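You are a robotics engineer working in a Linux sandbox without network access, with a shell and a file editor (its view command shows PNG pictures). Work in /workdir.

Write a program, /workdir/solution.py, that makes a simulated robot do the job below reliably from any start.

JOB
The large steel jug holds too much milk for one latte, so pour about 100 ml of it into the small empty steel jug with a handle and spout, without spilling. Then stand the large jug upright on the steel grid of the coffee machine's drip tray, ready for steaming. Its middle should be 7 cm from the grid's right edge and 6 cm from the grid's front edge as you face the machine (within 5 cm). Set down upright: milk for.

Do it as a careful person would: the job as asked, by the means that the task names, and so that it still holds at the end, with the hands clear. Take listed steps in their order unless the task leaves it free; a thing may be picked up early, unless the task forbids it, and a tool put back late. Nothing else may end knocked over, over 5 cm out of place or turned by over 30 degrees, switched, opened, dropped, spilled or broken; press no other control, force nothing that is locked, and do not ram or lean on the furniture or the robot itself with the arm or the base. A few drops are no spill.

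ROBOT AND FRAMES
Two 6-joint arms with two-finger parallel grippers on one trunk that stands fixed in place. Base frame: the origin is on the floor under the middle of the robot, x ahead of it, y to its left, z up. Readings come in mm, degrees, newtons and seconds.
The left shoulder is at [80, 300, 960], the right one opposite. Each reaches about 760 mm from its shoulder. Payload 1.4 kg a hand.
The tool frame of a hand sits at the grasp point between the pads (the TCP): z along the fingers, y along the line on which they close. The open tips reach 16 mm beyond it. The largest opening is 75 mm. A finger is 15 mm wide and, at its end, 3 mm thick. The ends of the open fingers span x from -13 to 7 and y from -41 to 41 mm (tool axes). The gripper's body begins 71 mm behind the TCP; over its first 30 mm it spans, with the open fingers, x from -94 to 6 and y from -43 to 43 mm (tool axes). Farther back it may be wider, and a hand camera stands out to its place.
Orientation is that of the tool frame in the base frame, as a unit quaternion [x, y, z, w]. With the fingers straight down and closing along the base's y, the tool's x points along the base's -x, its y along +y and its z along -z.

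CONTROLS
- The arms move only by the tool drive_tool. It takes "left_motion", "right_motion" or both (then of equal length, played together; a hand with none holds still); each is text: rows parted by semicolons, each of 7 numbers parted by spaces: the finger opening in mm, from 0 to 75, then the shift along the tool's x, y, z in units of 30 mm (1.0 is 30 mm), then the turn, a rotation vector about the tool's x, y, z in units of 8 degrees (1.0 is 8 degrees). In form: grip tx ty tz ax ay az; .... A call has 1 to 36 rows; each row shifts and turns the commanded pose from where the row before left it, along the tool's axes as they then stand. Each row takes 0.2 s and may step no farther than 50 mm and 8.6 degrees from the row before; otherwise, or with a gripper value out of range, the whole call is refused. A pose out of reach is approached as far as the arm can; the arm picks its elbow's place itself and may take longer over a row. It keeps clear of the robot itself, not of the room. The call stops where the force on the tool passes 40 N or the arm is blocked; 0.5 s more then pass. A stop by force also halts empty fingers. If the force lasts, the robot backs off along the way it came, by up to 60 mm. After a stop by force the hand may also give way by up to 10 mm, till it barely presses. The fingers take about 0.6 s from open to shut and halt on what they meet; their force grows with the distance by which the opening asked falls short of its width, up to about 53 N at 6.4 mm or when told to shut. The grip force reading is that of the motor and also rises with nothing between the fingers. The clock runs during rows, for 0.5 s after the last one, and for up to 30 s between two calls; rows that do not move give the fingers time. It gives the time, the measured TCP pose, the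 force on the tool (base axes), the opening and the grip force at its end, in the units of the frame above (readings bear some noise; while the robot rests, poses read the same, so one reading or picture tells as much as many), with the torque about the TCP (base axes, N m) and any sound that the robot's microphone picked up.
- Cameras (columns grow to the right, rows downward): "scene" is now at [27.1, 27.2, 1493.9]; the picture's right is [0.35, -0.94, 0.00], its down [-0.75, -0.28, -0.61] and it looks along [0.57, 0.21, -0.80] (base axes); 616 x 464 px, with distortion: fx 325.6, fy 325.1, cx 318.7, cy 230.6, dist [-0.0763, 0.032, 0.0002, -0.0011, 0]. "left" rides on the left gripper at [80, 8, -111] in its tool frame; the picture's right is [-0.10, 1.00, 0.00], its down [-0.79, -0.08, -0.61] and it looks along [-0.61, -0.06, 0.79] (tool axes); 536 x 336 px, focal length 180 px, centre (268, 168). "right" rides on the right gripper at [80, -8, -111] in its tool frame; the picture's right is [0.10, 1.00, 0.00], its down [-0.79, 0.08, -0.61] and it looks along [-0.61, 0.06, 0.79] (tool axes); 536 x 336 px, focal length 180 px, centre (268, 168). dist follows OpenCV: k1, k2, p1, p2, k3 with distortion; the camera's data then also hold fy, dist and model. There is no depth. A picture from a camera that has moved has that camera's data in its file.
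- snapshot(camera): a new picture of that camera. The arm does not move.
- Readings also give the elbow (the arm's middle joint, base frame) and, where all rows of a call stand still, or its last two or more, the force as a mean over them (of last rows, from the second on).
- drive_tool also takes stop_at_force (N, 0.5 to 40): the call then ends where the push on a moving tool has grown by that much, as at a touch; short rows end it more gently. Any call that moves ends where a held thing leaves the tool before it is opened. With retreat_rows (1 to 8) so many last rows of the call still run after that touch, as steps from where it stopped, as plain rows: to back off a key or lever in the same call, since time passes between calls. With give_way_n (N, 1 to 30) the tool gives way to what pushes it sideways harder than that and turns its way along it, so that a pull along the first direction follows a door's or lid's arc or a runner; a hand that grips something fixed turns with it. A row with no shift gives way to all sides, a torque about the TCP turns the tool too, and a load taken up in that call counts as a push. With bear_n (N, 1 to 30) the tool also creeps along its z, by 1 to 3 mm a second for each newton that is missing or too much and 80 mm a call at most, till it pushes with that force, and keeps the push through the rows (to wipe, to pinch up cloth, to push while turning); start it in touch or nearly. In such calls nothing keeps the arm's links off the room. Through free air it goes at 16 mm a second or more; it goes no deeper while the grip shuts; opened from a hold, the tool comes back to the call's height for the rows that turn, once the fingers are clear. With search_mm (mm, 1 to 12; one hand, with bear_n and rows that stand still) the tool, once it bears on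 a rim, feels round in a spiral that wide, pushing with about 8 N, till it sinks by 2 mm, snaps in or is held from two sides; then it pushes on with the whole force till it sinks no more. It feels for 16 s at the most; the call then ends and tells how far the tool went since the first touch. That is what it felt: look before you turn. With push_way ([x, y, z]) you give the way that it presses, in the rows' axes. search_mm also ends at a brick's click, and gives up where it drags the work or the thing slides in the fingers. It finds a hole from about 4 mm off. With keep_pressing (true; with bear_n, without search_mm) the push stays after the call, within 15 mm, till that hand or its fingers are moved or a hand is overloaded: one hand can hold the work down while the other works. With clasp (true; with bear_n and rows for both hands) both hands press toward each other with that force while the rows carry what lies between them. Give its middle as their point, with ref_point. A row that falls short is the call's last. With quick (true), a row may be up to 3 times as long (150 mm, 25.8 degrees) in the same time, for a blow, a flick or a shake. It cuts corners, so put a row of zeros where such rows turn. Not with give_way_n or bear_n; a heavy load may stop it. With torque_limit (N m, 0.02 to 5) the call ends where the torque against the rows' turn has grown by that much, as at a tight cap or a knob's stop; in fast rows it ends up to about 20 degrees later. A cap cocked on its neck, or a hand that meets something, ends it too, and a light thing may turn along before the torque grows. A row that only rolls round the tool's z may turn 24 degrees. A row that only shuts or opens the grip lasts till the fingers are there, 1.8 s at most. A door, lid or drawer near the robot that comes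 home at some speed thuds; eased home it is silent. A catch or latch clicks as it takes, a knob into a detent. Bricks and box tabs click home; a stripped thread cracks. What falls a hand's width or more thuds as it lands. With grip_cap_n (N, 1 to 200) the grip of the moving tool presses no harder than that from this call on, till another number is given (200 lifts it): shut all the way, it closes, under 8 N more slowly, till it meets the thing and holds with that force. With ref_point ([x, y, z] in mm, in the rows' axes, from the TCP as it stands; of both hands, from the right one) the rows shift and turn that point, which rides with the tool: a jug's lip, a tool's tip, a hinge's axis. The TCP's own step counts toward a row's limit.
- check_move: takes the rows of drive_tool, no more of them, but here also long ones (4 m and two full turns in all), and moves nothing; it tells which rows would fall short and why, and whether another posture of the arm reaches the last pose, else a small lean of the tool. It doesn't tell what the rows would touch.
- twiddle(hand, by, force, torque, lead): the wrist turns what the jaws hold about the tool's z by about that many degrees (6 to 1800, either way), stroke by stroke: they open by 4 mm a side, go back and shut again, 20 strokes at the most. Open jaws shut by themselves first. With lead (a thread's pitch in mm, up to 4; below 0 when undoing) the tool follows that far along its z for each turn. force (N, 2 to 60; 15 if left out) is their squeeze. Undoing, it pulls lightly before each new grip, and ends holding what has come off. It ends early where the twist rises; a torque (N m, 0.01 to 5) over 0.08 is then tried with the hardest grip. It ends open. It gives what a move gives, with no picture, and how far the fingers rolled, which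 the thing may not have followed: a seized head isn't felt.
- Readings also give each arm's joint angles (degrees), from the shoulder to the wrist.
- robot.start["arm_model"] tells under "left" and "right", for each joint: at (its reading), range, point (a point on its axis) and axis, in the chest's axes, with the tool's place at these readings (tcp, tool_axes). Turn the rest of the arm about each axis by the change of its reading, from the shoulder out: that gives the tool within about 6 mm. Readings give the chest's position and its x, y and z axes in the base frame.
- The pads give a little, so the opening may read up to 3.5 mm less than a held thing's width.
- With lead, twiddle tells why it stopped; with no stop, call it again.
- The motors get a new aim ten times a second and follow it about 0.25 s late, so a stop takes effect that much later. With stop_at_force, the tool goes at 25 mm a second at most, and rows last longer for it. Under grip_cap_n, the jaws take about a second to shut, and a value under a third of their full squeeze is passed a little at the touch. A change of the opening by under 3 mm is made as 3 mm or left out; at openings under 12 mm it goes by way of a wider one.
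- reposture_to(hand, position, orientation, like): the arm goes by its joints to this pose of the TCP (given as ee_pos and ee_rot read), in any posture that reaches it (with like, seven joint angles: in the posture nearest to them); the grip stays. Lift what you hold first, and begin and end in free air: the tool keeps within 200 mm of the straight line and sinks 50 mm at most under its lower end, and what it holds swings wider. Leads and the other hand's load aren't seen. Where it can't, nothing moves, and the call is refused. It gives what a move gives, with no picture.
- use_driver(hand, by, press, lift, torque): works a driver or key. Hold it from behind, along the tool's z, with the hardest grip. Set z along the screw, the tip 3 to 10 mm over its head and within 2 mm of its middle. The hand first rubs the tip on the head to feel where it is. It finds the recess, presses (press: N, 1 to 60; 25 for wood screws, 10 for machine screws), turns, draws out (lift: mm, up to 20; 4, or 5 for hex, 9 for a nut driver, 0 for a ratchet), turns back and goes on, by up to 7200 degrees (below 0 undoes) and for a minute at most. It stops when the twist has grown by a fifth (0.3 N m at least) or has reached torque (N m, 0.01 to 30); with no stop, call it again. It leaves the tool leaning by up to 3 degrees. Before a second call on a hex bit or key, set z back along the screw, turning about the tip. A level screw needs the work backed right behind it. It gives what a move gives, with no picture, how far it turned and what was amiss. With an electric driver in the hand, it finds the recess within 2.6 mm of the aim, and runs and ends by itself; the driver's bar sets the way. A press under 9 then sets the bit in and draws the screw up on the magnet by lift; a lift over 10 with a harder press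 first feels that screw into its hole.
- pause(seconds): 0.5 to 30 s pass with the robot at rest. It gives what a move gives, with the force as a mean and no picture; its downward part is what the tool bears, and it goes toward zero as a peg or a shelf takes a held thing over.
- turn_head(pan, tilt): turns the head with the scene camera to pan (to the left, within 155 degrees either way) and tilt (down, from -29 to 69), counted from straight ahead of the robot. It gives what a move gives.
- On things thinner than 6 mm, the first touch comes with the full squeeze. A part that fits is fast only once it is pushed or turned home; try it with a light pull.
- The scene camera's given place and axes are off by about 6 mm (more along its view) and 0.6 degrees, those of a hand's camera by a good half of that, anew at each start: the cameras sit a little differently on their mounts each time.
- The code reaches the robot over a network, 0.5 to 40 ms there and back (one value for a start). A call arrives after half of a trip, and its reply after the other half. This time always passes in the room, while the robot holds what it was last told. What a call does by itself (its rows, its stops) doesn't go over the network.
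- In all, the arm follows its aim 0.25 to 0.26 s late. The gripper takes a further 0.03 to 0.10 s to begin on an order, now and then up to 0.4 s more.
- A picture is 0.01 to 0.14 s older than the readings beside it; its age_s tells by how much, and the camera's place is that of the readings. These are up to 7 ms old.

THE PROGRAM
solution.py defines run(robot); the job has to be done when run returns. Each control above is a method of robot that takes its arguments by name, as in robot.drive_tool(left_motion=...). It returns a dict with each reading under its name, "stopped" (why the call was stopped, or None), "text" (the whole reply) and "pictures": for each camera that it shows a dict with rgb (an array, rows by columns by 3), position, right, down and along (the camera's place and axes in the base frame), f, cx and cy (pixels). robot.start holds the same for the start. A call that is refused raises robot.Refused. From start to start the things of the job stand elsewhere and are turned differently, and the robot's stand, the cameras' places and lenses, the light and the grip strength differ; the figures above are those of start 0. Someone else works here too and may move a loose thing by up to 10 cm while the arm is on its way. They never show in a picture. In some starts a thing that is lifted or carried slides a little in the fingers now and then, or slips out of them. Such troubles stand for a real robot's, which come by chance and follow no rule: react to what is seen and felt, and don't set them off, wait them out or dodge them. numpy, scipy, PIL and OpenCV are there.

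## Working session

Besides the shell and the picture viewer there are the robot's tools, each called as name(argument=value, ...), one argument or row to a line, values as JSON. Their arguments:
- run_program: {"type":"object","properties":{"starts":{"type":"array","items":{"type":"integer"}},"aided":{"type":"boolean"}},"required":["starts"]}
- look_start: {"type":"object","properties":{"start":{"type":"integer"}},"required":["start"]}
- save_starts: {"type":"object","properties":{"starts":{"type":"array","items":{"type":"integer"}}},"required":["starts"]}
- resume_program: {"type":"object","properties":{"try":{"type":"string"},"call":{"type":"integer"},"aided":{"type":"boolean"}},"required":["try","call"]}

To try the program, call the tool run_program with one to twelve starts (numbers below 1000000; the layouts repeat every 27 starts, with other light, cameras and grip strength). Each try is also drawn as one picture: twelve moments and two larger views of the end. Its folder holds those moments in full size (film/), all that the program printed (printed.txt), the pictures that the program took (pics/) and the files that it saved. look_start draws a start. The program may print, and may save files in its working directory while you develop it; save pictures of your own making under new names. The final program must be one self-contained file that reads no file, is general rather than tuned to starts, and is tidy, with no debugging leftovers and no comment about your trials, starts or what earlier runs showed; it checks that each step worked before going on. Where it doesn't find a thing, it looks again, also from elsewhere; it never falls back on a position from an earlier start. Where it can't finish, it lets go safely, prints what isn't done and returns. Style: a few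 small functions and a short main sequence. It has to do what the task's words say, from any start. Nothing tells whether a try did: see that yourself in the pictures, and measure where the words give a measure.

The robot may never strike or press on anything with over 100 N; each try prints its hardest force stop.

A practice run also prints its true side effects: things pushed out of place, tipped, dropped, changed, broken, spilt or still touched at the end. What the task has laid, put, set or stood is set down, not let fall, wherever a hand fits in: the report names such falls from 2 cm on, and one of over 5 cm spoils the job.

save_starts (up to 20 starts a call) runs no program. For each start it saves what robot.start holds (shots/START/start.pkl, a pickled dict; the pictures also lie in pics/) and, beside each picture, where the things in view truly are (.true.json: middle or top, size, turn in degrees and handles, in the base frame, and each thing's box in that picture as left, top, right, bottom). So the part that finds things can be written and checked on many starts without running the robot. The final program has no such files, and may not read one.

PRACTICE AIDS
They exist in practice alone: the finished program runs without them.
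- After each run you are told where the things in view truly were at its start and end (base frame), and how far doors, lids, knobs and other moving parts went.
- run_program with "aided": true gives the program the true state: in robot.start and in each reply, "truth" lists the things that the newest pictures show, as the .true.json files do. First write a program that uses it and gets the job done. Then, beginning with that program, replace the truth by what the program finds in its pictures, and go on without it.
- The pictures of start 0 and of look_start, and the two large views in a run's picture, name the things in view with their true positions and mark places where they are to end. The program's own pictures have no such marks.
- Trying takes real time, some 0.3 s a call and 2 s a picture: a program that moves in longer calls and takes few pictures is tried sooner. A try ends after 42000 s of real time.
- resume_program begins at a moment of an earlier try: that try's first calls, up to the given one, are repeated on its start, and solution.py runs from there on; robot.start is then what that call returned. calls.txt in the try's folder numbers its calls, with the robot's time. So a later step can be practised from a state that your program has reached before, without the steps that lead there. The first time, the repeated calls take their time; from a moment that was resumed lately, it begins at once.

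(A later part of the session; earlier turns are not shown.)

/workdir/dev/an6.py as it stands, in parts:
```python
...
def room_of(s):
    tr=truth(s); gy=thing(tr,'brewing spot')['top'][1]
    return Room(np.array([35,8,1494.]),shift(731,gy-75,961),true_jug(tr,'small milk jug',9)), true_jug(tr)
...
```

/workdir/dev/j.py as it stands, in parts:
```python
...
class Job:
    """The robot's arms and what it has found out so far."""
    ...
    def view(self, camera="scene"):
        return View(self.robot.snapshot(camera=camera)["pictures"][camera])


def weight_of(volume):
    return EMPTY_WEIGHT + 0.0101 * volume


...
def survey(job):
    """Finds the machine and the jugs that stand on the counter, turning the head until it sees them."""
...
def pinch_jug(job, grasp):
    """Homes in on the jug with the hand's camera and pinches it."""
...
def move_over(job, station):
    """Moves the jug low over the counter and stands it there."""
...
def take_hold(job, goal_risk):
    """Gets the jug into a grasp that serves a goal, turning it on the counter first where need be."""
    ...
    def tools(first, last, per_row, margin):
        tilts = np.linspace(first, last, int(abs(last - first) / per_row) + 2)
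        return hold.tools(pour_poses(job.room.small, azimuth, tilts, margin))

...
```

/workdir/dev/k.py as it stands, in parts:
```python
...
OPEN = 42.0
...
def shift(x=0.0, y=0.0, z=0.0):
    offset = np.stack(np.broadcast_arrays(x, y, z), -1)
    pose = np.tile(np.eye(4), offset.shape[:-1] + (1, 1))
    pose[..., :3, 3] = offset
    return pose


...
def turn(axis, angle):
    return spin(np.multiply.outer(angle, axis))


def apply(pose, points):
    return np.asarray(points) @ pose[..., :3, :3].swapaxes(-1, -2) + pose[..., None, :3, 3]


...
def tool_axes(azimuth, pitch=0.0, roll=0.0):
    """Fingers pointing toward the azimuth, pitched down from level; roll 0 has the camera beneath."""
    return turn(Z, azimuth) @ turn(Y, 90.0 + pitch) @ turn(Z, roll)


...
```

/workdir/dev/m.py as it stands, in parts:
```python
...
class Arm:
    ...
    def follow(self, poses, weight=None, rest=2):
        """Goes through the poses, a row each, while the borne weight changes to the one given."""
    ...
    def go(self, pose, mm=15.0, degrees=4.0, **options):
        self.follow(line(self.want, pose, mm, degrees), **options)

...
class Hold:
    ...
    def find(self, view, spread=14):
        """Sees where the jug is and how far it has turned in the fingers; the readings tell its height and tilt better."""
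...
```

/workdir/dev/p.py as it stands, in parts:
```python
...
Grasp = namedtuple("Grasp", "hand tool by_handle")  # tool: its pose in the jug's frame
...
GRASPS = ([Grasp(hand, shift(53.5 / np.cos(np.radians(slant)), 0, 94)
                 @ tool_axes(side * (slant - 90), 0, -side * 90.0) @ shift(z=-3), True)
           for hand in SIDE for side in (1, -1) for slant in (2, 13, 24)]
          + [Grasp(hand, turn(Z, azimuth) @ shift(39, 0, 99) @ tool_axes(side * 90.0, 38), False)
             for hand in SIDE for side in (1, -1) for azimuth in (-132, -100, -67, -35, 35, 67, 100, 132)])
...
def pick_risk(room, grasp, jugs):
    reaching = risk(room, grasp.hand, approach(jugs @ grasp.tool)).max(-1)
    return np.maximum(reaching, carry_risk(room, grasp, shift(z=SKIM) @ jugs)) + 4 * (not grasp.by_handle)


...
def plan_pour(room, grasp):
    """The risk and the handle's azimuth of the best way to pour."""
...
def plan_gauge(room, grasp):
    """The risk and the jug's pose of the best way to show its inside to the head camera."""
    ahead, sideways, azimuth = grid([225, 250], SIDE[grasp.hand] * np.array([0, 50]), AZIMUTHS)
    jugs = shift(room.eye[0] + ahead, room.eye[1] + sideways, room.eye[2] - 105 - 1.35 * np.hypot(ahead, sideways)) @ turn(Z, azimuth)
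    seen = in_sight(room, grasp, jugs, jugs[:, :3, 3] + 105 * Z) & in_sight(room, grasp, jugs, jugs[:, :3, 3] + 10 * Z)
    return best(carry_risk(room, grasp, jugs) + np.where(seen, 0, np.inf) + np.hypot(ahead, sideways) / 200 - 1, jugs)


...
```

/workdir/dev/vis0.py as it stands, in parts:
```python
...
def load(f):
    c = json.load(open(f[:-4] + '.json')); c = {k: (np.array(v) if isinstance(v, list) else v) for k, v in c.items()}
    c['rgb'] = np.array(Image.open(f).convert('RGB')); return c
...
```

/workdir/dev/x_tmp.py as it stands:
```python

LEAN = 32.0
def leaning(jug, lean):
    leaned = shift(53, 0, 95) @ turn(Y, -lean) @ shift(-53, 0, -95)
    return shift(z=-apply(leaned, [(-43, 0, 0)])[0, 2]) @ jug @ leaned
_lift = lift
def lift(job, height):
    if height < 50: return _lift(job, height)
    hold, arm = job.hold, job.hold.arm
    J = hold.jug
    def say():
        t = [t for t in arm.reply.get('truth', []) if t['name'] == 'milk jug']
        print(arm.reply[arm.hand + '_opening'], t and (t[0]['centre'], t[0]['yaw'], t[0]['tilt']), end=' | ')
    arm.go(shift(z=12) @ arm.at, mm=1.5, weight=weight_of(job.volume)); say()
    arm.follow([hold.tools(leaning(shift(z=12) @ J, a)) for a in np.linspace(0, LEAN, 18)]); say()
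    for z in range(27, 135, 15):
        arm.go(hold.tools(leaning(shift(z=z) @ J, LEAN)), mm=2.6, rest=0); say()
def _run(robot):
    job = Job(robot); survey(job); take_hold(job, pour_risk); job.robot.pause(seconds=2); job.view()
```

resume_program(
  try="037_start8",
  call=23,
  aided=true,
)

```text
start 8: the program ran to its end; ended at 116 s after 28 calls; force stops 0; side effects: spilled 3 ml or g; milk jug is still touched; something was spilt; picture: runs/038_start8/film.png
truly, at the start (base frame, mm): milk jug middle [494.0, -53.0, 955.0], turned -124.0 degrees; small milk jug middle [545.0, 187.0, 945.0], turned 112.0 degrees; brewing spot top [792.0, 72.0, 961.0], turned -90.0 degrees; top coffee cabinet drawer middle [555.0, 50.0, 771.0], slid to 0.0 (shut 0.0, open 475.0); tumbler middle [735.0, 360.0, 946.0], turned -90.0 degrees
truly, at the end (base frame, mm): milk jug middle [496.0, 46.0, 1105.0], turned -36.0 degrees; small milk jug middle [545.0, 187.0, 945.0], turned 112.0 degrees; two-cup button middle [749.0, 24.0, 1180.0], slid to -0.0 (shut 0.0, open 2.0); one-cup button middle [749.0, 55.0, 1180.0], slid to -0.0 (shut 0.0, open 2.0); program button middle [749.0, 86.0, 1180.0], slid to -0.0 (shut 0.0, open 2.0); dose dial middle [743.0, 131.0, 1176.0], turned to 60.0 degrees (shut 0.0, open 60.0); steam wand middle [757.0, 4.0, 1097.0], turned to -0.0 degrees (shut 0.0, open 45.0); grind button middle [746.0, 174.0, 1168.0], slid to -0.0 (shut 0.0, open 2.0); power button middle [752.0, 174.0, 1192.0], slid to -0.0 (shut 0.0, open 2.0); steam dial middle [818.0, -26.0, 1185.0], turned to 0.0 degrees (shut 0.0, open 60.0); espresso cup middle [835.0, 25.0, 1263.0], turned -150.0 degrees; drip tray middle [774.0, 131.0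, 935.0], turned -90.0 degrees; drip grid middle [790.0, 131.0, 959.0], turned -90.0 degrees; dosing cup middle [807.0, 201.0, 1001.0], turned -90.0 degrees; top coffee cabinet drawer middle [555.0, 50.0, 771.0], slid to 0.0 (shut 0.0, open 475.0); espresso machine middle [871.0, 131.0, 1080.0], turned -90.0 degrees
truly, parts that move: top coffee cabinet drawer slides from 0 (shut) to 475 (open) mm: 0 at the start, 0 to 0 on the way, 0 at the end; steam wand turns from 0 (shut) to 45 (open) degrees: -0 at the start, -0 to -0 on the way, -0 at the end; two-cup button slides from 0 (shut) to 2 (open) mm: -0 at the start, -0 to -0 on the way, -0 at the end; one-cup button slides from 0 (shut) to 2 (open) mm: -0 at the start, -0 to -0 on the way, -0 at the end; program button slides from 0 (shut) to 2 (open) mm: -0 at the start, -0 to -0 on the way, -0 at the end; dose dial turns from 0 (shut) to 60 (open) degrees: 60 at the start, 60 to 60 on the way, 60 at the end; grind button slides from 0 (shut) to 2 (open) mm: -0 at the start, -0 to -0 on the way, -0 at the end; power button slides from 0 (shut) to 2 (open) mm: -0 at the start, -0 to -0 on the way, -0 at the end
2.7 ([491.0, 70.0, 963.0], -57.0, 1) | 2.7 ([510.0, 45.0, 986.0], -57.0, 33) | 2.7 ([510.0, 45.0, 1001.0], -58.0, 33) | 2.7 ([507.0, 48.0, 1015.0], -55.0, 33) | 2.7 ([507.0, 48.0, 1030.0], -55.0, 33) | 2.7 ([495.0, 45.0, 1043.0], -36.0, 33) | 2.7 ([495.0, 45.0, 1059.0], -36.0, 33) | 2.7 ([495.0, 45.0, 1074.0], -36.0, 33) | 2.7 ([496.0, 46.0, 1089.0], -36.0, 33) | 2.7 ([496.0, 46.0, 1105.0], -36.0, 33) |
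```

resume_program(
  try="037_start10",
  call=23,
  aided=true,
)

```text
start 10: the program crashed; ended at 88 s after 9 calls; force stops 0; side effects: none; picture: runs/039_start10/film.png
truly, at the start (base frame, mm): milk jug middle [484.0, 56.0, 955.0], turned 165.0 degrees; small milk jug middle [429.0, 294.0, 945.0], turned -79.0 degrees; brewing spot top [792.0, 122.0, 961.0], turned -90.0 degrees; top coffee cabinet drawer middle [555.0, 100.0, 771.0], slid to 0.0 (shut 0.0, open 475.0)
truly, at the end (base frame, mm): milk jug middle [471.0, -173.0, 955.0], turned 62.0 degrees; small milk jug middle [429.0, 294.0, 945.0], turned -79.0 degrees; brewing spot top [792.0, 122.0, 961.0], turned -90.0 degrees; top coffee cabinet drawer middle [555.0, 100.0, 771.0], slid to 0.0 (shut 0.0, open 475.0); steam wand middle [757.0, 54.0, 1097.0], turned to -0.0 degrees (shut 0.0, open 45.0); two-cup button middle [749.0, 74.0, 1180.0], slid to -0.0 (shut 0.0, open 2.0); one-cup button middle [749.0, 105.0, 1180.0], slid to -0.0 (shut 0.0, open 2.0); blue latte cup middle [747.0, -350.0, 932.0], turned 0.0 degrees; program button middle [749.0, 136.0, 1180.0], slid to -0.0 (shut 0.0, open 2.0); drip tray middle [774.0, 181.0, 935.0], turned -90.0 degrees; steam dial middle [818.0, 24.0, 1185.0], turned to 0.0 degrees (shut 0.0, open 60.0); dose dial middle [743.0, 181.0, 1176.0], turned to 60.0 degrees (shut 0.0, open 60.0)
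truly, parts that move: top coffee cabinet drawer slides from 0 (shut) to 475 (open) mm: 0 at the start, 0 to 0 on the way, 0 at the end; steam wand turns from 0 (shut) to 45 (open) degrees: -0 at the start, -0 to -0 on the way, -0 at the end; two-cup button slides from 0 (shut) to 2 (open) mm: -0 at the start, -0 to -0 on the way, -0 at the end; one-cup button slides from 0 (shut) to 2 (open) mm: -0 at the start, -0 to -0 on the way, -0 at the end; program button slides from 0 (shut) to 2 (open) mm: -0 at the start, -0 to -0 on the way, -0 at the end; dose dial turns from 0 (shut) to 60 (open) degrees: 60 at the start, 60 to 60 on the way, 60 at the end; grind button slides from 0 (shut) to 2 (open) mm: -0 at the start, -0 to -0 on the way, -0 at the end; steam dial turns from 0 (shut) to 60 (open) degrees: 0 at the start, 0 to 0 on the way, 0 at the end
Traceback (most recent call last):
  File "solution.py", line 1095, in run
    _run(Spy(robot))
    ~~~~^^^^^^^^^^^^
  File "solution.py", line 1117, in _run
    job = Job(robot); survey(job); take_hold(job, pour_risk); job.robot.pause(seconds=2); job.view()
                                   ~~~~~~~~~^^^^^^^^^^^^^^^^
  File "solution.py", line 899, in take_hold
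    pinch_jug(job, GRASPS[choice])
    ~~~~~~~~~^^^^^^^^^^^^^^^^^^^^^
  File "solution.py", line 1055, in g
    LOG.append(dict(call='>' + name)); out = f(*a, **k); LOG.append(dict(call='<' + name, **what(a, out))); return out
                                             ~^^^^^^^^^
  File "solution.py", line 822, in pinch_jug
    *_, close, pinch = approach(sight_jug(job, arm, jug, [3, 3, 3, 1.5, 1.5, 2], 14) @ grasp.tool)
                                ~~~~~~~~~^^^^^^^^^^^^^^^^^^^^^^^^^^^^^^^^^^^^^^^^^^^
  File "solution.py", line 801, in sight_jug
    raise Setback("the jug isn't where it stood")
<run_path>.Setback: the jug isn't where it stood
```

resume_program(
  try="015_start11",
  call=1,
  aided=true,
)

```text
start 11: the program ran to its end; ended at 61 s after 25 calls; force stops 0; side effects: milk jug is still touched; picture: runs/040_start11/film.png
truly, at the start (base frame, mm): milk jug middle [463.0, -100.0, 955.0], turned -46.0 degrees; small milk jug middle [500.0, 172.0, 945.0], turned 152.0 degrees; brewing spot top [792.0, 72.0, 961.0], turned -90.0 degrees; top coffee cabinet drawer middle [555.0, 50.0, 771.0], slid to 0.0 (shut 0.0, open 475.0); tumbler middle [735.0, 360.0, 946.0], turned -90.0 degrees
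truly, at the end (base frame, mm): milk jug middle [483.0, -122.0, 1097.0], turned -28.0 degrees; small milk jug middle [500.0, 172.0, 945.0], turned 152.0 degrees; brewing spot top [792.0, 72.0, 961.0], turned -90.0 degrees; two-cup button middle [749.0, 24.0, 1180.0], slid to -0.0 (shut 0.0, open 2.0); steam wand middle [757.0, 4.0, 1097.0], turned to -0.0 degrees (shut 0.0, open 45.0); one-cup button middle [749.0, 55.0, 1180.0], slid to -0.0 (shut 0.0, open 2.0); program button middle [749.0, 86.0, 1180.0], slid to -0.0 (shut 0.0, open 2.0); steam dial middle [818.0, -26.0, 1185.0], turned to 0.0 degrees (shut 0.0, open 60.0); dose dial middle [743.0, 131.0, 1176.0], turned to 60.0 degrees (shut 0.0, open 60.0); grind button middle [746.0, 174.0, 1168.0], slid to -0.0 (shut 0.0, open 2.0); espresso cup middle [835.0, 25.0, 1263.0], turned -150.0 degrees; power button middle [752.0, 174.0, 1192.0], slid to -0.0 (shut 0.0, open 2.0); drip tray middle [774.0, 131.0, 935.0], turned -90.0 degrees; blue latte cup middle [747.0, -400.0, 932.0], turned 0.0 degrees; top coffee cabinet drawer middle [555.0, 50.0, 771.0], slid to 0.0 (shut 0.0, open 475.0); drip grid middle [790.0, 131.0, 959.0], turned -90.0 degrees
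truly, parts that move: top coffee cabinet drawer slides from 0 (shut) to 475 (open) mm: 0 at the start, 0 to 0 on the way, 0 at the end; steam wand turns from 0 (shut) to 45 (open) degrees: -0 at the start, -0 to -0 on the way, -0 at the end; two-cup button slides from 0 (shut) to 2 (open) mm: -0 at the start, -0 to -0 on the way, -0 at the end; one-cup button slides from 0 (shut) to 2 (open) mm: -0 at the start, -0 to -0 on the way, -0 at the end; program button slides from 0 (shut) to 2 (open) mm: -0 at the start, -0 to -0 on the way, -0 at the end; steam dial turns from 0 (shut) to 60 (open) degrees: 0 at the start, 0 to 0 on the way, 0 at the end; dose dial turns from 0 (shut) to 60 (open) degrees: 60 at the start, 60 to 60 on the way, 60 at the end; second coffee cabinet drawer slides from 0 (shut) to 475 (open) mm: 0 at the start, 0 to 0 on the way, 0 at the end
2.9 ([468.0, -99.0, 959.0], -37.0, 1) | 2.9 ([485.0, -123.0, 978.0], -29.0, 31) | 2.9 ([485.0, -122.0, 993.0], -28.0, 31) | 2.9 ([485.0, -122.0, 1008.0], -28.0, 31) | 2.9 ([485.0, -122.0, 1023.0], -28.0, 31) | 2.9 ([483.0, -122.0, 1037.0], -28.0, 31) | 2.9 ([483.0, -122.0, 1053.0], -28.0, 31) | 2.9 ([484.0, -122.0, 1067.0], -28.0, 31) | 2.9 ([483.0, -122.0, 1082.0], -28.0, 31) | 2.9 ([483.0, -122.0, 1097.0], -28.0, 31) |
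```

```bash
cd /workdir/dev; tail -5 ../runs/040_start11/calls.txt | cut -c1-100; python3 lg.py 036_start11 | grep MILK; python3 lg.py 038_start8 040_start11 | grep -E "plan|shut"; cat > x_lo.py <<'E'

LEAN = @LEAN@
def leaning(jug, lean):
    leaned = shift(53, 0, 95) @ turn(Y, -lean) @ shift(-53, 0, -95)
    return shift(z=-apply(leaned, [(-43, 0, 0)])[0, 2]) @ jug @ leaned
_lift = lift
def lift(job, height):
    if height < 50: return _lift(job, height)
    hold, arm = job.hold, job.hold.arm
    J = hold.jug
    def say(tag=''):
        t = [t for t in arm.reply.get('truth', []) if t['name'] == 'milk jug']
        print(tag, arm.reply[arm.hand + '_opening'], t and (t[0]['centre'], t[0]['yaw'], t[0]['tilt']), end=' | ')
    arm.go(shift(z=12) @ arm.at, mm=1.5, weight=weight_of(job.volume)); say()
    arm.follow([hold.tools(leaning(shift(z=12) @ J, a)) for a in np.linspace(0, LEAN, 18)]); say()
    job.view(arm.hand)
    for o in (14, 14, 0):
        arm.reply = job.robot.drive_tool(**{arm.hand + '_motion': f'{o} 0 0 0 0 0 0'}); say('open' if o else 'shut')
        job.view(arm.hand)
def _run(robot):
    job = Job(robot); survey(job); take_hold(job, pour_risk); job.robot.pause(seconds=2)
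E
sed 's/@LEAN@/37.0/' x_lo.py > x_tmp.py; ./mk.sh k.py v.py p.py m.py j.py spy.py x_tmp.py
```

```text
22 55.3 s drive_tool
23 57.1 s drive_tool
24 58.8 s drive_tool
25 61.3 s pause
26 61.4 s snapshot
036_s MILK 253 0.225
053_s MILK 182 0.173
068_s MILK 153 0.171
plan 7.9 10 False
shut 92.0 2.7 true [491.0, 71.0, 955.0] -57.0 0
plan 8.2 9 False
shut 37.1 2.9 true [469.0, -100.0, 955.0] -37.0 0
```

run_program(
  starts=[22,6,19],
  aided=true,
)

```text
start 22: the program ran to its end; ended at 51 s after 25 calls; force stops 0; side effects: milk jug tipped; milk jug is still touched; picture: runs/041_start22/film.png
truly, at the start (base frame, mm): milk jug middle [571.0, 6.0, 955.0], turned 68.0 degrees; small milk jug middle [483.0, 317.0, 945.0], turned 11.0 degrees; brewing spot top [792.0, 122.0, 961.0], turned -90.0 degrees; top coffee cabinet drawer middle [555.0, 100.0, 771.0], slid to 0.0 (shut 0.0, open 475.0)
truly, at the end (base frame, mm): milk jug middle [584.0, 42.0, 978.0], turned 51.0 degrees; small milk jug middle [483.0, 317.0, 945.0], turned 11.0 degrees; brewing spot top [792.0, 122.0, 961.0], turned -90.0 degrees; steam wand middle [757.0, 54.0, 1097.0], turned to -0.0 degrees (shut 0.0, open 45.0); two-cup button middle [749.0, 74.0, 1180.0], slid to -0.0 (shut 0.0, open 2.0); one-cup button middle [749.0, 105.0, 1180.0], slid to -0.0 (shut 0.0, open 2.0); program button middle [749.0, 136.0, 1180.0], slid to -0.0 (shut 0.0, open 2.0); drip tray middle [774.0, 181.0, 935.0], turned -90.0 degrees; dose dial middle [743.0, 181.0, 1176.0], turned to 60.0 degrees (shut 0.0, open 60.0); drip grid middle [790.0, 181.0, 959.0], turned -90.0 degrees; grind button middle [746.0, 224.0, 1168.0], slid to -0.0 (shut 0.0, open 2.0); steam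 dial middle [818.0, 24.0, 1185.0], turned to 0.0 degrees (shut 0.0, open 60.0); top coffee cabinet drawer middle [555.0, 100.0, 771.0], slid to 0.0 (shut 0.0, open 475.0); power button middle [752.0, 224.0, 1192.0], slid to -0.0 (shut 0.0, open 2.0); dosing cup middle [807.0, 251.0, 1001.0], turned -90.0 degrees; espresso cup middle [835.0, 75.0, 1263.0], turned -150.0 degrees
truly, parts that move: top coffee cabinet drawer slides from 0 (shut) to 475 (open) mm: 0 at the start, 0 to 0 on the way, 0 at the end; steam wand turns from 0 (shut) to 45 (open) degrees: -0 at the start, -0 to -0 on the way, -0 at the end; two-cup button slides from 0 (shut) to 2 (open) mm: -0 at the start, -0 to -0 on the way, -0 at the end; one-cup button slides from 0 (shut) to 2 (open) mm: -0 at the start, -0 to -0 on the way, -0 at the end; program button slides from 0 (shut) to 2 (open) mm: -0 at the start, -0 to -0 on the way, -0 at the end; dose dial turns from 0 (shut) to 60 (open) degrees: 60 at the start, 60 to 60 on the way, 60 at the end; grind button slides from 0 (shut) to 2 (open) mm: -0 at the start, -0 to -0 on the way, -0 at the end; power button slides from 0 (shut) to 2 (open) mm: -0 at the start, -0 to -0 on the way, -0 at the end
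 2.8 ([573.0, 8.0, 958.0], 63.0, 2) |  2.8 ([589.0, 44.0, 979.0], 60.0, 38) | open 14.0 ([591.0, 47.0, 974.0], 50.0, 41) | open 14.0 ([591.0, 47.0, 974.0], 50.0, 41) | shut 2.8 ([584.0, 42.0, 978.0], 51.0, 38) |

start 6: the program ran to its end; ended at 50 s after 25 calls; force stops 0; side effects: milk jug tipped; spilled 3 ml or g; milk jug is still touched; something was spilt; picture: runs/041_start6/film.png
truly, at the start (base frame, mm): milk jug middle [564.0, -62.0, 955.0], turned 109.0 degrees; small milk jug middle [598.0, 289.0, 945.0], turned -179.0 degrees; brewing spot top [792.0, 122.0, 961.0], turned -90.0 degrees; top coffee cabinet drawer middle [555.0, 100.0, 771.0], slid to 0.0 (shut 0.0, open 475.0)
truly, at the end (base frame, mm): milk jug middle [555.0, -39.0, 977.0], turned 90.0 degrees; small milk jug middle [598.0, 289.0, 945.0], turned -179.0 degrees; brewing spot top [792.0, 122.0, 961.0], turned -90.0 degrees; steam wand middle [757.0, 54.0, 1097.0], turned to -0.0 degrees (shut 0.0, open 45.0); two-cup button middle [749.0, 74.0, 1180.0], slid to -0.0 (shut 0.0, open 2.0); one-cup button middle [749.0, 105.0, 1180.0], slid to -0.0 (shut 0.0, open 2.0); program button middle [749.0, 136.0, 1180.0], slid to -0.0 (shut 0.0, open 2.0); top coffee cabinet drawer middle [555.0, 100.0, 771.0], slid to 0.0 (shut 0.0, open 475.0); steam dial middle [818.0, 24.0, 1185.0], turned to 0.0 degrees (shut 0.0, open 60.0); drip tray middle [774.0, 181.0, 935.0], turned -90.0 degrees; dose dial middle [743.0, 181.0, 1176.0], turned to 60.0 degrees (shut 0.0, open 60.0); drip grid middle [790.0, 181.0, 959.0], turned -90.0 degrees; grind button middle [746.0, 224.0, 1168.0], slid to -0.0 (shut 0.0, open 2.0); power button middle [752.0, 224.0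, 1192.0], slid to -0.0 (shut 0.0, open 2.0); espresso cup middle [835.0, 75.0, 1263.0], turned -150.0 degrees; dosing cup middle [807.0, 251.0, 1001.0], turned -90.0 degrees
truly, parts that move: top coffee cabinet drawer slides from 0 (shut) to 475 (open) mm: 0 at the start, 0 to 0 on the way, 0 at the end; steam wand turns from 0 (shut) to 45 (open) degrees: -0 at the start, -0 to -0 on the way, -0 at the end; two-cup button slides from 0 (shut) to 2 (open) mm: -0 at the start, -0 to -0 on the way, -0 at the end; one-cup button slides from 0 (shut) to 2 (open) mm: -0 at the start, -0 to -0 on the way, -0 at the end; program button slides from 0 (shut) to 2 (open) mm: -0 at the start, -0 to -0 on the way, -0 at the end; steam dial turns from 0 (shut) to 60 (open) degrees: 0 at the start, 0 to 0 on the way, 0 at the end; dose dial turns from 0 (shut) to 60 (open) degrees: 60 at the start, 60 to 60 on the way, 60 at the end; grind button slides from 0 (shut) to 2 (open) mm: -0 at the start, -0 to -0 on the way, -0 at the end
 2.6 ([563.0, -61.0, 957.0], 109.0, 2) |  2.6 ([553.0, -25.0, 976.0], 108.0, 40) | open 14.2 ([555.0, -29.0, 974.0], 88.0, 44) | open 14.2 ([555.0, -29.0, 974.0], 88.0, 44) | shut 2.6 ([555.0, -39.0, 977.0], 90.0, 39) |

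start 19: the program ran to its end; ended at 51 s after 25 calls; force stops 0; side effects: milk jug tipped; milk jug is still touched; picture: runs/041_start19/film.png
truly, at the start (base frame, mm): milk jug middle [562.0, 80.0, 955.0], turned 95.0 degrees; small milk jug middle [390.0, 270.0, 945.0], turned -162.0 degrees; brewing spot top [792.0, 72.0, 961.0], turned -90.0 degrees; top coffee cabinet drawer middle [555.0, 50.0, 771.0], slid to 0.0 (shut 0.0, open 475.0); tumbler middle [735.0, 360.0, 946.0], turned -90.0 degrees
truly, at the end (base frame, mm): milk jug middle [558.0, 108.0, 978.0], turned 87.0 degrees; small milk jug middle [390.0, 270.0, 945.0], turned -162.0 degrees; brewing spot top [792.0, 72.0, 961.0], turned -90.0 degrees; drip tray middle [774.0, 131.0, 935.0], turned -90.0 degrees; dose dial middle [743.0, 131.0, 1176.0], turned to 60.0 degrees (shut 0.0, open 60.0); grind button middle [746.0, 174.0, 1168.0], slid to -0.0 (shut 0.0, open 2.0); steam wand middle [757.0, 4.0, 1097.0], turned to -0.0 degrees (shut 0.0, open 45.0); program button middle [749.0, 86.0, 1180.0], slid to -0.0 (shut 0.0, open 2.0); one-cup button middle [749.0, 55.0, 1180.0], slid to -0.0 (shut 0.0, open 2.0); drip grid middle [790.0, 131.0, 959.0], turned -90.0 degrees; power button middle [752.0, 174.0, 1192.0], slid to -0.0 (shut 0.0, open 2.0); two-cup button middle [749.0, 24.0, 1180.0], slid to -0.0 (shut 0.0, open 2.0); dosing cup middle [807.0, 201.0, 1001.0], turned -90.0 degrees; top coffee cabinet drawer middle [555.0, 50.0, 771.0], slid to 0.0 (shut 0.0, open 475.0); tumbler middle [735.0, 360.0, 946.0], turned -90.0 degrees; steam dial middle [818.0, -26.0, 1185.0], turned to 0.0 degrees (shut 0.0, open 60.0)
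truly, parts that move: top coffee cabinet drawer slides from 0 (shut) to 475 (open) mm: 0 at the start, 0 to 0 on the way, 0 at the end; dose dial turns from 0 (shut) to 60 (open) degrees: 60 at the start, 60 to 60 on the way, 60 at the end; program button slides from 0 (shut) to 2 (open) mm: -0 at the start, -0 to -0 on the way, -0 at the end; grind button slides from 0 (shut) to 2 (open) mm: -0 at the start, -0 to -0 on the way, -0 at the end; one-cup button slides from 0 (shut) to 2 (open) mm: -0 at the start, -0 to -0 on the way, -0 at the end; steam wand turns from 0 (shut) to 45 (open) degrees: -0 at the start, -0 to -0 on the way, -0 at the end; two-cup button slides from 0 (shut) to 2 (open) mm: -0 at the start, -0 to -0 on the way, -0 at the end; power button slides from 0 (shut) to 2 (open) mm: -0 at the start, -0 to -0 on the way, -0 at the end
 2.7 ([561.0, 82.0, 956.0], 96.0, 1) |  2.7 ([559.0, 116.0, 983.0], 95.0, 37) | open 14.1 ([558.0, 114.0, 974.0], 88.0, 39) | open 14.1 ([558.0, 114.0, 974.0], 88.0, 39) | shut 2.7 ([558.0, 108.0, 978.0], 87.0, 38) |
```

```bash
cd /workdir/dev; for r in $(ls ../runs | grep -E '^(01[345]|037)'); do echo -n "$r $(python3 lg.py $r 2>/dev/null | grep -m1 MILK | cut -d' ' -f3); "; done; python3 - <<'E'
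import pickle,glob
for f in sorted(glob.glob('/workdir/runs/01[345]*/log.pkl')):
    L=pickle.load(open(f,'rb')); v=[e['out'][0] for e in L if e['call']=='<milk_volume']; print(f.split('/')[3], v and round(v[0]), end='; ')
E
cat > x_lo.py <<'E'

LEAN, PX, PZ, REPS = @P@
GRASPS[:12] = [Grasp(hand, shift(PX / np.cos(np.radians(slant)), 0, 94) @ tool_axes(side * (slant - 90), 0, -side * 90.0) @ shift(z=PZ), True)
           for hand in SIDE for side in (1, -1) for slant in (2, 13, 24)]
def leaning(jug, lean):
    leaned = shift(53, 0, 95) @ turn(Y, -lean) @ shift(-53, 0, -95)
    return shift(z=-apply(leaned, [(-43, 0, 0)])[0, 2]) @ jug @ leaned
def _run(robot):
    job = Job(robot); survey(job); home = job.jug
    for rep in range(REPS):
      try:
        pinch_jug(job, GRASPS[0])
        hold, arm = job.hold, job.hold.arm
        J = hold.jug
        def say(tag=''):
            t = [t for t in arm.reply.get('truth', []) if t['name'] == 'milk jug']
            print(tag, arm.reply[arm.hand + '_opening'], *(t and [*map(int, t[0]['centre']), int(t[0]['yaw']), t[0]['tilt']]), end=' |')
        say(); job.view(arm.hand)
        arm.go(shift(z=18) @ arm.at, mm=2, weight=weight_of(job.volume))
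        arm.follow([hold.tools(leaning(shift(z=18) @ J, a)) for a in np.linspace(0, LEAN, 18)])
        arm.go(hold.tools(leaning(shift(z=45) @ J, LEAN)), mm=4); say()
        for o in (14, 0):
            arm.reply = job.robot.drive_tool(**{arm.hand + '_motion': f'{o} 0 0 0 0 0 0'}); say()
        job.view(arm.hand)
        arm.follow([hold.tools(leaning(shift(z=30) @ J, a)) for a in np.linspace(LEAN, 0, 12)])
        hold.find(job.view()); hold.find(job.view())
        move_over(job, home)
      except Setback as e: print(e)
      print(); survey(job)
E
sed 's/@P@/35.0, 50.5, 0.0, 4/' x_lo.py > x_tmp.py; ./mk.sh k.py v.py p.py m.py j.py spy.py x_tmp.py
```

```text
013_start1 ; 013_start22 ; 013_start3 ; 014_start1 ; 014_start12 ; 014_start14 ; 014_start6 ; 015_start0 ; 015_start11 ; 015_start13 ; 015_start2 ; 015_start4 ; 015_start5 ; 037_start10 240; 037_start3 275; 037_start5 256; 037_start7 183; 037_start8 ; 037_start9 221; 013_start1 226; 013_start22 257; 013_start3 285; 014_start1 274; 014_start12 262; 014_start14 286; 014_start6 274; 015_start0 241; 015_start11 240; 015_start13 203; 015_start2 251; 015_start4 242; 015_start5 []; 
```

run_program(
  starts=[22,6],
  aided=true,
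)

```text
start 22: the program ran to its end; ended at 275 s after 136 calls; force stops 0; side effects: spilled 12 ml or g; something was spilt; picture: runs/042_start22/film.png
truly, at the start (base frame, mm): milk jug middle [571.0, 6.0, 955.0], turned 68.0 degrees; small milk jug middle [483.0, 317.0, 945.0], turned 11.0 degrees; brewing spot top [792.0, 122.0, 961.0], turned -90.0 degrees; top coffee cabinet drawer middle [555.0, 100.0, 771.0], slid to 0.0 (shut 0.0, open 475.0)
truly, at the end (base frame, mm): milk jug middle [571.0, 13.0, 955.0], turned 71.0 degrees; small milk jug middle [483.0, 317.0, 945.0], turned 11.0 degrees; brewing spot top [792.0, 122.0, 961.0], turned -90.0 degrees
truly, parts that move: top coffee cabinet drawer slides from 0 (shut) to 475 (open) mm: 0 at the start, 0 to 0 on the way, 0 at the end; steam wand turns from 0 (shut) to 45 (open) degrees: -0 at the start, -0 to -0 on the way, -0 at the end; two-cup button slides from 0 (shut) to 2 (open) mm: -0 at the start, -0 to -0 on the way, -0 at the end; one-cup button slides from 0 (shut) to 2 (open) mm: -0 at the start, -0 to -0 on the way, -0 at the end; program button slides from 0 (shut) to 2 (open) mm: -0 at the start, -0 to -0 on the way, -0 at the end; dose dial turns from 0 (shut) to 60 (open) degrees: 60 at the start, 60 to 60 on the way, 60 at the end; grind button slides from 0 (shut) to 2 (open) mm: -0 at the start, -0 to -0 on the way, -0 at the end; power button slides from 0 (shut) to 2 (open) mm: -0 at the start, -0 to -0 on the way, -0 at the end
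 2.8 573 7 955 65 1 | 2.8 587 39 1012 64 36 | 14.3 586 44 1003 49 42 | 2.8 578 37 1009 48 36 |
 2.8 574 13 955 62 1 | 2.8 588 46 1013 60 36 | 14.3 590 53 1004 44 45 | 2.8 579 43 1011 45 36 |
 2.8 570 13 956 63 1 | 2.8 583 46 1015 60 35 | 14.3 586 53 1007 40 46 | 2.8 573 42 1014 43 35 |
 2.8 572 9 955 60 1 | 2.8 587 43 1011 58 35 | 14.3 590 48 1004 44 42 | 2.8 579 41 1011 44 35 |

start 6: the program crashed; ended at 86 s after 38 calls; force stops 0; side effects: milk jug tipped; spilled 271 ml or g; spilled 17 ml, which were soaked up; milk jug was dropped, not set down; something was spilt; picture: runs/042_start6/film.png
truly, at the start (base frame, mm): milk jug middle [564.0, -62.0, 955.0], turned 109.0 degrees; small milk jug middle [598.0, 289.0, 945.0], turned -179.0 degrees; brewing spot top [792.0, 122.0, 961.0], turned -90.0 degrees; top coffee cabinet drawer middle [555.0, 100.0, 771.0], slid to 0.0 (shut 0.0, open 475.0)
truly, at the end (base frame, mm): milk jug middle [653.0, -25.0, 938.0], turned 21.0 degrees; small milk jug middle [598.0, 289.0, 945.0], turned -179.0 degrees; brewing spot top [792.0, 122.0, 961.0], turned -90.0 degrees
truly, parts that move: top coffee cabinet drawer slides from 0 (shut) to 475 (open) mm: 0 at the start, 0 to 0 on the way, 0 at the end; steam wand turns from 0 (shut) to 45 (open) degrees: -0 at the start, -0 to -0 on the way, -0 at the end; two-cup button slides from 0 (shut) to 2 (open) mm: -0 at the start, -0 to -0 on the way, -0 at the end; one-cup button slides from 0 (shut) to 2 (open) mm: -0 at the start, -0 to -0 on the way, -0 at the end; program button slides from 0 (shut) to 2 (open) mm: -0 at the start, -0 to -0 on the way, -0 at the end; steam dial turns from 0 (shut) to 60 (open) degrees: 0 at the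 start, 0 to 0 on the way, 0 at the end; dose dial turns from 0 (shut) to 60 (open) degrees: 60 at the start, 60 to 60 on the way, 60 at the end; grind button slides from 0 (shut) to 2 (open) mm: -0 at the start, -0 to -0 on the way, -0 at the end
 2.6 565 -62 956 107 1 | 2.6 555 -30 1009 105 38 | 14.2 567 -28 992 99 46 | 0.0 650 -26 939 21 92 |the jug has left the fingers

Traceback (most recent call last):
  File "solution.py", line 1095, in run
    _run(Spy(robot))
    ~~~~^^^^^^^^^^^^
  File "solution.py", line 1127, in _run
    print(); survey(job)
             ~~~~~~^^^^^
  File "solution.py", line 794, in survey
    raise Setback("the two jugs and the coffee machine aren't all in sight")
<run_path>.Setback: the two jugs and the coffee machine aren't all in sight
```

```bash
cd /workdir/dev; cat > x_dr.py <<'E'

HEIGHTS = @P@
def _run(robot):
    job = Job(robot); survey(job); home = job.jug
    for h in HEIGHTS:
      try:
        g = min(GRASPS[12:], key=lambda g: pick_risk(job.room, g, job.jug))
        pinch_jug(job, g)
        hold, arm = job.hold, job.hold.arm
        def say(tag=''):
            t = [t for t in arm.reply.get('truth', []) if t['name'] == 'milk jug']
            print(tag, arm.reply[arm.hand + '_opening'], *(t and [*map(int, t[0]['centre']), int(t[0]['yaw']), t[0]['tilt']]), end=' |')
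        say(); lift(job, 18); arm.go(shift(z=h - 18) @ arm.want, mm=5); say()
        for o in (16, 16):
            arm.reply = job.robot.drive_tool(**{arm.hand + '_motion': f'{o} 0 0 0 0 0 0'}); say()
        arm.weight = 0.0; arm.opening = OPEN; arm.way_out = [shift(z=40) @ arm.want]; job.hold = None
        print(); survey(job)
      except Setback as e: print(e); return
E
sed 's/@P@/[80]/' x_dr.py > x_tmp.py; ./mk.sh k.py v.py p.py m.py j.py spy.py x_tmp.py
```

```text
(no output)
```

run_program(
  starts=[22,6],
  aided=true,
)

```text
start 22: the program ran to its end; ended at 49 s after 24 calls; force stops 0; side effects: milk jug was dropped, not set down; picture: runs/043_start22/film.png
truly, at the start (base frame, mm): milk jug middle [571.0, 6.0, 955.0], turned 68.0 degrees; small milk jug middle [483.0, 317.0, 945.0], turned 11.0 degrees; brewing spot top [792.0, 122.0, 961.0], turned -90.0 degrees; top coffee cabinet drawer middle [555.0, 100.0, 771.0], slid to 0.0 (shut 0.0, open 475.0)
truly, at the end (base frame, mm): milk jug middle [586.0, 21.0, 955.0], turned 82.0 degrees; small milk jug middle [483.0, 317.0, 945.0], turned 11.0 degrees; brewing spot top [792.0, 122.0, 961.0], turned -90.0 degrees
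truly, parts that move: top coffee cabinet drawer slides from 0 (shut) to 475 (open) mm: 0 at the start, 0 to 0 on the way, 0 at the end; steam wand turns from 0 (shut) to 45 (open) degrees: -0 at the start, -0 to -0 on the way, -0 at the end; two-cup button slides from 0 (shut) to 2 (open) mm: -0 at the start, -0 to -0 on the way, -0 at the end; one-cup button slides from 0 (shut) to 2 (open) mm: -0 at the start, -0 to -0 on the way, -0 at the end; program button slides from 0 (shut) to 2 (open) mm: -0 at the start, -0 to -0 on the way, -0 at the end; dose dial turns from 0 (shut) to 60 (open) degrees: 60 at the start, 60 to 60 on the way, 60 at the end; steam dial turns from 0 (shut) to 60 (open) degrees: 0 at the start, 0 to 0 on the way, 0 at the end; grind button slides from 0 (shut) to 2 (open) mm: -0 at the start, -0 to -0 on the way, -0 at the end
 6.7 578 8 957 76 3 | 5.5 574 14 1030 79 6 | 15.4 586 21 955 82 0 | 15.4 586 21 955 82 0 |

start 6: the program ran to its end; ended at 48 s after 24 calls; force stops 0; side effects: milk jug was dropped, not set down; picture: runs/043_start6/film.png
truly, at the start (base frame, mm): milk jug middle [564.0, -62.0, 955.0], turned 109.0 degrees; small milk jug middle [598.0, 289.0, 945.0], turned -179.0 degrees; brewing spot top [792.0, 122.0, 961.0], turned -90.0 degrees; top coffee cabinet drawer middle [555.0, 100.0, 771.0], slid to 0.0 (shut 0.0, open 475.0)
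truly, at the end (base frame, mm): milk jug middle [553.0, -74.0, 955.0], turned 116.0 degrees; small milk jug middle [598.0, 289.0, 945.0], turned -179.0 degrees; brewing spot top [792.0, 122.0, 961.0], turned -90.0 degrees
truly, parts that move: top coffee cabinet drawer slides from 0 (shut) to 475 (open) mm: 0 at the start, 0 to 0 on the way, 0 at the end; steam wand turns from 0 (shut) to 45 (open) degrees: -0 at the start, -0 to -0 on the way, -0 at the end; two-cup button slides from 0 (shut) to 2 (open) mm: -0 at the start, -0 to -0 on the way, -0 at the end; one-cup button slides from 0 (shut) to 2 (open) mm: -0 at the start, -0 to -0 on the way, -0 at the end; program button slides from 0 (shut) to 2 (open) mm: -0 at the start, -0 to -0 on the way, -0 at the end; steam dial turns from 0 (shut) to 60 (open) degrees: 0 at the start, 0 to 0 on the way, 0 at the end; dose dial turns from 0 (shut) to 60 (open) degrees: 60 at the start, 60 to 60 on the way, 60 at the end; grind button slides from 0 (shut) to 2 (open) mm: -0 at the start, -0 to -0 on the way, -0 at the end
 5.9 564 -61 955 109 1 | 5.9 561 -60 1031 108 1 | 16.2 553 -74 955 116 0 | 16.2 553 -74 955 116 0 |
```

```bash
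cd /workdir/dev; cat > an10.py <<'E'
from an6 import *
from multiprocessing import Pool
np.set_printoptions(suppress=True,precision=1,linewidth=220)
AZ=(-110,-90,-70,-48,48,70,90,110)
def one(a):
    pitch,s=a; room,J=room_of(s); out=[]
    for hand in SIDE:
        for side in (1,-1):
            for az in AZ:
                g=Grasp(hand, turn(Z, az) @ shift(39, 0, 99) @ tool_axes(side * 90.0, pitch), True)
                out.append((pick_risk(room,g,J),plan_pour(room,g)[0],plan_gauge(room,g)[0]))
    return out
if __name__=='__main__':
  with Pool(2) as P:
    for pitch in (30.,38.,50.):
        R=np.array(P.map(one,[(pitch,s) for s in range(27)]))
        print('pitch',pitch); print('pour ok',(R[:,:,1]<4).sum(0).reshape(4,-1).tolist()); print('gauge',R[0,:,2].reshape(4,-1).round(1).tolist())
        print('direct any',R.sum(2).min(1)); near=np.tile(np.abs(AZ)<50,4); print('direct 48',R.sum(2)[:,near].min(1))
E
export OMP_NUM_THREADS=1 OPENBLAS_NUM_THREADS=1; timeout 550 python3 an10.py
```

```text
pitch 30.0
pour ok [[0, 0, 0, 0, 0, 0, 0, 0], [0, 0, 0, 0, 0, 0, 0, 0], [0, 0, 0, 0, 0, 0, 0, 0], [0, 0, 0, 0, 0, 0, 0, 0]]
gauge [[inf, inf, inf, inf, inf, inf, inf, inf], [inf, inf, inf, inf, inf, inf, inf, inf], [inf, inf, inf, inf, inf, inf, inf, inf], [inf, inf, inf, inf, inf, inf, inf, inf]]
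direct any [inf inf inf inf inf inf inf inf inf inf inf inf inf inf inf inf inf inf inf inf inf inf inf inf inf inf inf]
direct 48 [inf inf inf inf inf inf inf inf inf inf inf inf inf inf inf inf inf inf inf inf inf inf inf inf inf inf inf]
pitch 38.0
pour ok [[0, 0, 0, 0, 0, 0, 0, 0], [0, 0, 0, 0, 0, 0, 0, 0], [0, 0, 0, 0, 0, 0, 0, 0], [0, 0, 0, 0, 0, 0, 0, 0]]
gauge [[inf, inf, inf, inf, inf, inf, inf, inf], [inf, inf, inf, inf, inf, inf, inf, inf], [inf, inf, inf, inf, inf, inf, inf, inf], [inf, inf, inf, inf, inf, inf, inf, inf]]
direct any [inf inf inf inf inf inf inf inf inf inf inf inf inf inf inf inf inf inf inf inf inf inf inf inf inf inf inf]
direct 48 [inf inf inf inf inf inf inf inf inf inf inf inf inf inf inf inf inf inf inf inf inf inf inf inf inf inf inf]
pitch 50.0
pour ok [[0, 0, 0, 0, 0, 0, 0, 0], [0, 0, 0, 0, 0, 0, 0, 0], [0, 0, 0, 0, 0, 0, 0, 0], [0, 0, 0, 0, 0, 0, 0, 0]]
gauge [[inf, inf, inf, inf, inf, inf, inf, inf], [inf, inf, inf, inf, inf, inf, inf, inf], [inf, inf, inf, inf, inf, inf, inf, inf], [inf, inf, inf, inf, inf, inf, inf, inf]]
direct any [inf inf inf inf inf inf inf inf inf inf inf inf inf inf inf inf inf inf inf inf inf inf inf inf inf inf inf]
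direct 48 [inf inf inf inf inf inf inf inf inf inf inf inf inf inf inf inf inf inf inf inf inf inf inf inf inf inf inf]
```

```bash
cd /workdir/dev; sed -i 's/^AZ=/import p; p.in_sight=lambda room,g,j,t: np.ones(j.shape[:-2],bool)\nAZ=/' an10.py; export OMP_NUM_THREADS=1 OPENBLAS_NUM_THREADS=1; timeout 550 python3 an10.py; ls ../runs/043_start6/pics ../runs/043_start6/film | tr '\n' ' '; cat mont.py
```

```text
pitch 30.0
pour ok [[0, 0, 0, 0, 16, 0, 0, 7], [6, 0, 0, 15, 0, 0, 0, 0], [0, 0, 0, 0, 0, 0, 0, 0], [0, 0, 0, 0, 0, 0, 0, 0]]
gauge [[0.3, 0.3, 0.3, 0.3, 0.3, 0.3, 0.3, 0.3], [0.3, 0.3, 0.3, 0.3, 0.3, 0.3, 0.3, 0.3], [0.3, 0.3, 0.3, 0.3, 0.3, 0.3, 0.3, 0.3], [0.3, 0.3, 0.3, 0.3, 0.3, 0.3, 0.3, 0.3]]
direct any [inf inf 2.6 1.6 2.4 2.  inf 3.7 inf inf 2.  inf inf inf inf inf inf inf 1.9 2.4 inf inf inf inf inf 2.2 3.6]
direct 48 [inf inf 2.6 1.6 2.4 2.  inf 3.7 inf inf 2.  inf inf inf inf inf inf inf 1.9 2.4 inf inf inf inf inf 2.2 3.6]
pitch 38.0
pour ok [[0, 0, 0, 2, 14, 0, 0, 0], [0, 0, 0, 14, 0, 0, 0, 0], [0, 0, 0, 0, 0, 0, 0, 0], [0, 0, 0, 0, 0, 0, 0, 0]]
gauge [[0.5, 0.5, 0.5, 0.5, 0.5, 0.5, 0.5, 0.5], [0.4, 0.4, 0.4, 0.4, 0.4, 0.4, 0.4, 0.4], [0.4, 0.4, 0.4, 0.4, 0.4, 0.4, 0.4, 0.4], [0.5, 0.5, 0.5, 0.5, 0.5, 0.5, 0.5, 0.5]]
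direct any [inf inf 3.  2.5 3.6 inf inf 3.1 inf inf 2.4 inf inf inf inf inf inf inf 3.1 1.8 inf inf inf inf inf 3.  inf]
direct 48 [inf inf 3.  2.5 3.6 inf inf 3.1 inf inf 2.4 inf inf inf inf inf inf inf 3.1 1.8 inf inf inf inf inf 3.  inf]
pitch 50.0
pour ok [[0, 0, 0, 15, 4, 0, 0, 0], [0, 0, 0, 3, 15, 2, 0, 0], [0, 0, 0, 0, 0, 0, 0, 0], [0, 0, 0, 0, 0, 0, 0, 0]]
gauge [[0.7, 0.8, 0.8, 0.8, 0.8, 0.7, 0.8, 0.8], [0.7, 0.7, 0.7, 0.7, 0.7, 0.7, 0.7, 0.7], [0.7, 0.7, 0.7, 0.7, 0.7, 0.7, 0.7, 0.7], [0.8, 0.8, 0.8, 0.8, 0.8, 0.8, 0.8, 0.8]]
direct any [inf inf inf inf inf inf inf inf inf inf inf inf 2.7 inf inf inf 2.4 inf inf inf inf inf inf 2.6 inf inf inf]
direct 48 [inf inf inf inf inf inf inf inf inf inf inf inf 2.7 inf inf inf 2.4 inf inf inf inf inf inf 2.6 inf inf inf]
../runs/043_start6/film: 00_0s.png 01_7s.png 02_10s.png 03_10s.png 04_20s.png 05_26s.png 06_32s.png 07_37s.png 08_46s.png 09_46s.png 10_48s.png 11_48s.png  ../runs/043_start6/pics: 000_left.json 000_left.png 000_right.json 000_right.png 000_scene.json 000_scene.png 006_scene.json 006_scene.png 010_right.json 010_right.png 013_right.json 013_right.png 030_scene.json 030_scene.png import sys
from PIL import Image, ImageDraw
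def montage(files, cols, scale, out='/tmp/a.png', crop=None):
    ims=[Image.open(f).convert('RGB') if isinstance(f,str) else Image.fromarray(f) for f in files]
    if crop: ims=[i.crop(crop) for i in ims]
    w=int(max(i.width for i in ims)*scale); h=int(max(i.height for i in ims)*scale)
    W=Image.new('RGB',(w*cols,h*((len(ims)+cols-1)//cols)))
    for k,i in enumerate(ims):
        W.paste(i.resize((int(i.width*scale),int(i.height*scale)),Image.LANCZOS),(w*(k%cols),h*(k//cols)))
        if isinstance(files[k],str): ImageDraw.Draw(W).text((w*(k%cols)+3,h*(k//cols)+3),files[k][-28:],fill=(255,255,0))
    W.save(out)
if __name__=='__main__':
    montage(sys.argv[3:],int(sys.argv[1]),float(sys.argv[2]))
```

```bash
cd /workdir/dev; sed -i 's/shift(z=-apply(leaned, \[(-43, 0, 0)\])\[0, 2\])/shift(z=max(0, -apply(leaned, [(-43, 0, 0)])[0, 2]))/; s/shift(z=45) @ J/shift(z=60) @ J/' x_lo.py; sed 's/@P@/-24.0, 50.5, 0.0, 4/' x_lo.py > x_tmp.py; ./mk.sh k.py v.py p.py m.py j.py spy.py x_tmp.py
```

```text
(no output)
```

run_program(
  starts=[22],
  aided=true,
)

```text
start 22: the program ran to its end; ended at 275 s after 133 calls; force stops 0; side effects: none; picture: runs/044_start22/film.png
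truly, at the start (base frame, mm): milk jug middle [571.0, 6.0, 955.0], turned 68.0 degrees; small milk jug middle [483.0, 317.0, 945.0], turned 11.0 degrees; brewing spot top [792.0, 122.0, 961.0], turned -90.0 degrees; top coffee cabinet drawer middle [555.0, 100.0, 771.0], slid to 0.0 (shut 0.0, open 475.0)
truly, at the end (base frame, mm): milk jug middle [568.0, 11.0, 955.0], turned 70.0 degrees; small milk jug middle [483.0, 317.0, 945.0], turned 11.0 degrees; brewing spot top [792.0, 122.0, 961.0], turned -90.0 degrees
truly, parts that move: top coffee cabinet drawer slides from 0 (shut) to 475 (open) mm: 0 at the start, 0 to 0 on the way, 0 at the end; steam wand turns from 0 (shut) to 45 (open) degrees: -0 at the start, -0 to -0 on the way, -0 at the end; two-cup button slides from 0 (shut) to 2 (open) mm: -0 at the start, -0 to -0 on the way, -0 at the end; one-cup button slides from 0 (shut) to 2 (open) mm: -0 at the start, -0 to -0 on the way, -0 at the end; program button slides from 0 (shut) to 2 (open) mm: -0 at the start, -0 to -0 on the way, -0 at the end; dose dial turns from 0 (shut) to 60 (open) degrees: 60 at the start, 60 to 60 on the way, 60 at the end; grind button slides from 0 (shut) to 2 (open) mm: -0 at the start, -0 to -0 on the way, -0 at the end; power button slides from 0 (shut) to 2 (open) mm: -0 at the start, -0 to -0 on the way, -0 at the end
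 2.8 572 7 956 65 1 | 2.8 568 -7 1024 66 23 | 15.4 573 4 1000 66 4 | 2.8 566 -9 1028 64 23 |
 2.8 572 14 956 68 1 | 2.8 567 0 1024 69 23 | 15.4 572 12 1000 68 2 | 2.8 565 -1 1025 65 24 |
 2.8 571 10 956 67 1 | 2.8 566 -2 1024 69 23 | 15.4 571 8 1000 71 3 | 2.8 564 -5 1027 66 23 |
 2.8 566 16 956 69 1 | 2.8 563 3 1022 69 23 | 15.4 567 14 997 69 3 | 2.8 561 1 1027 65 23 |
```

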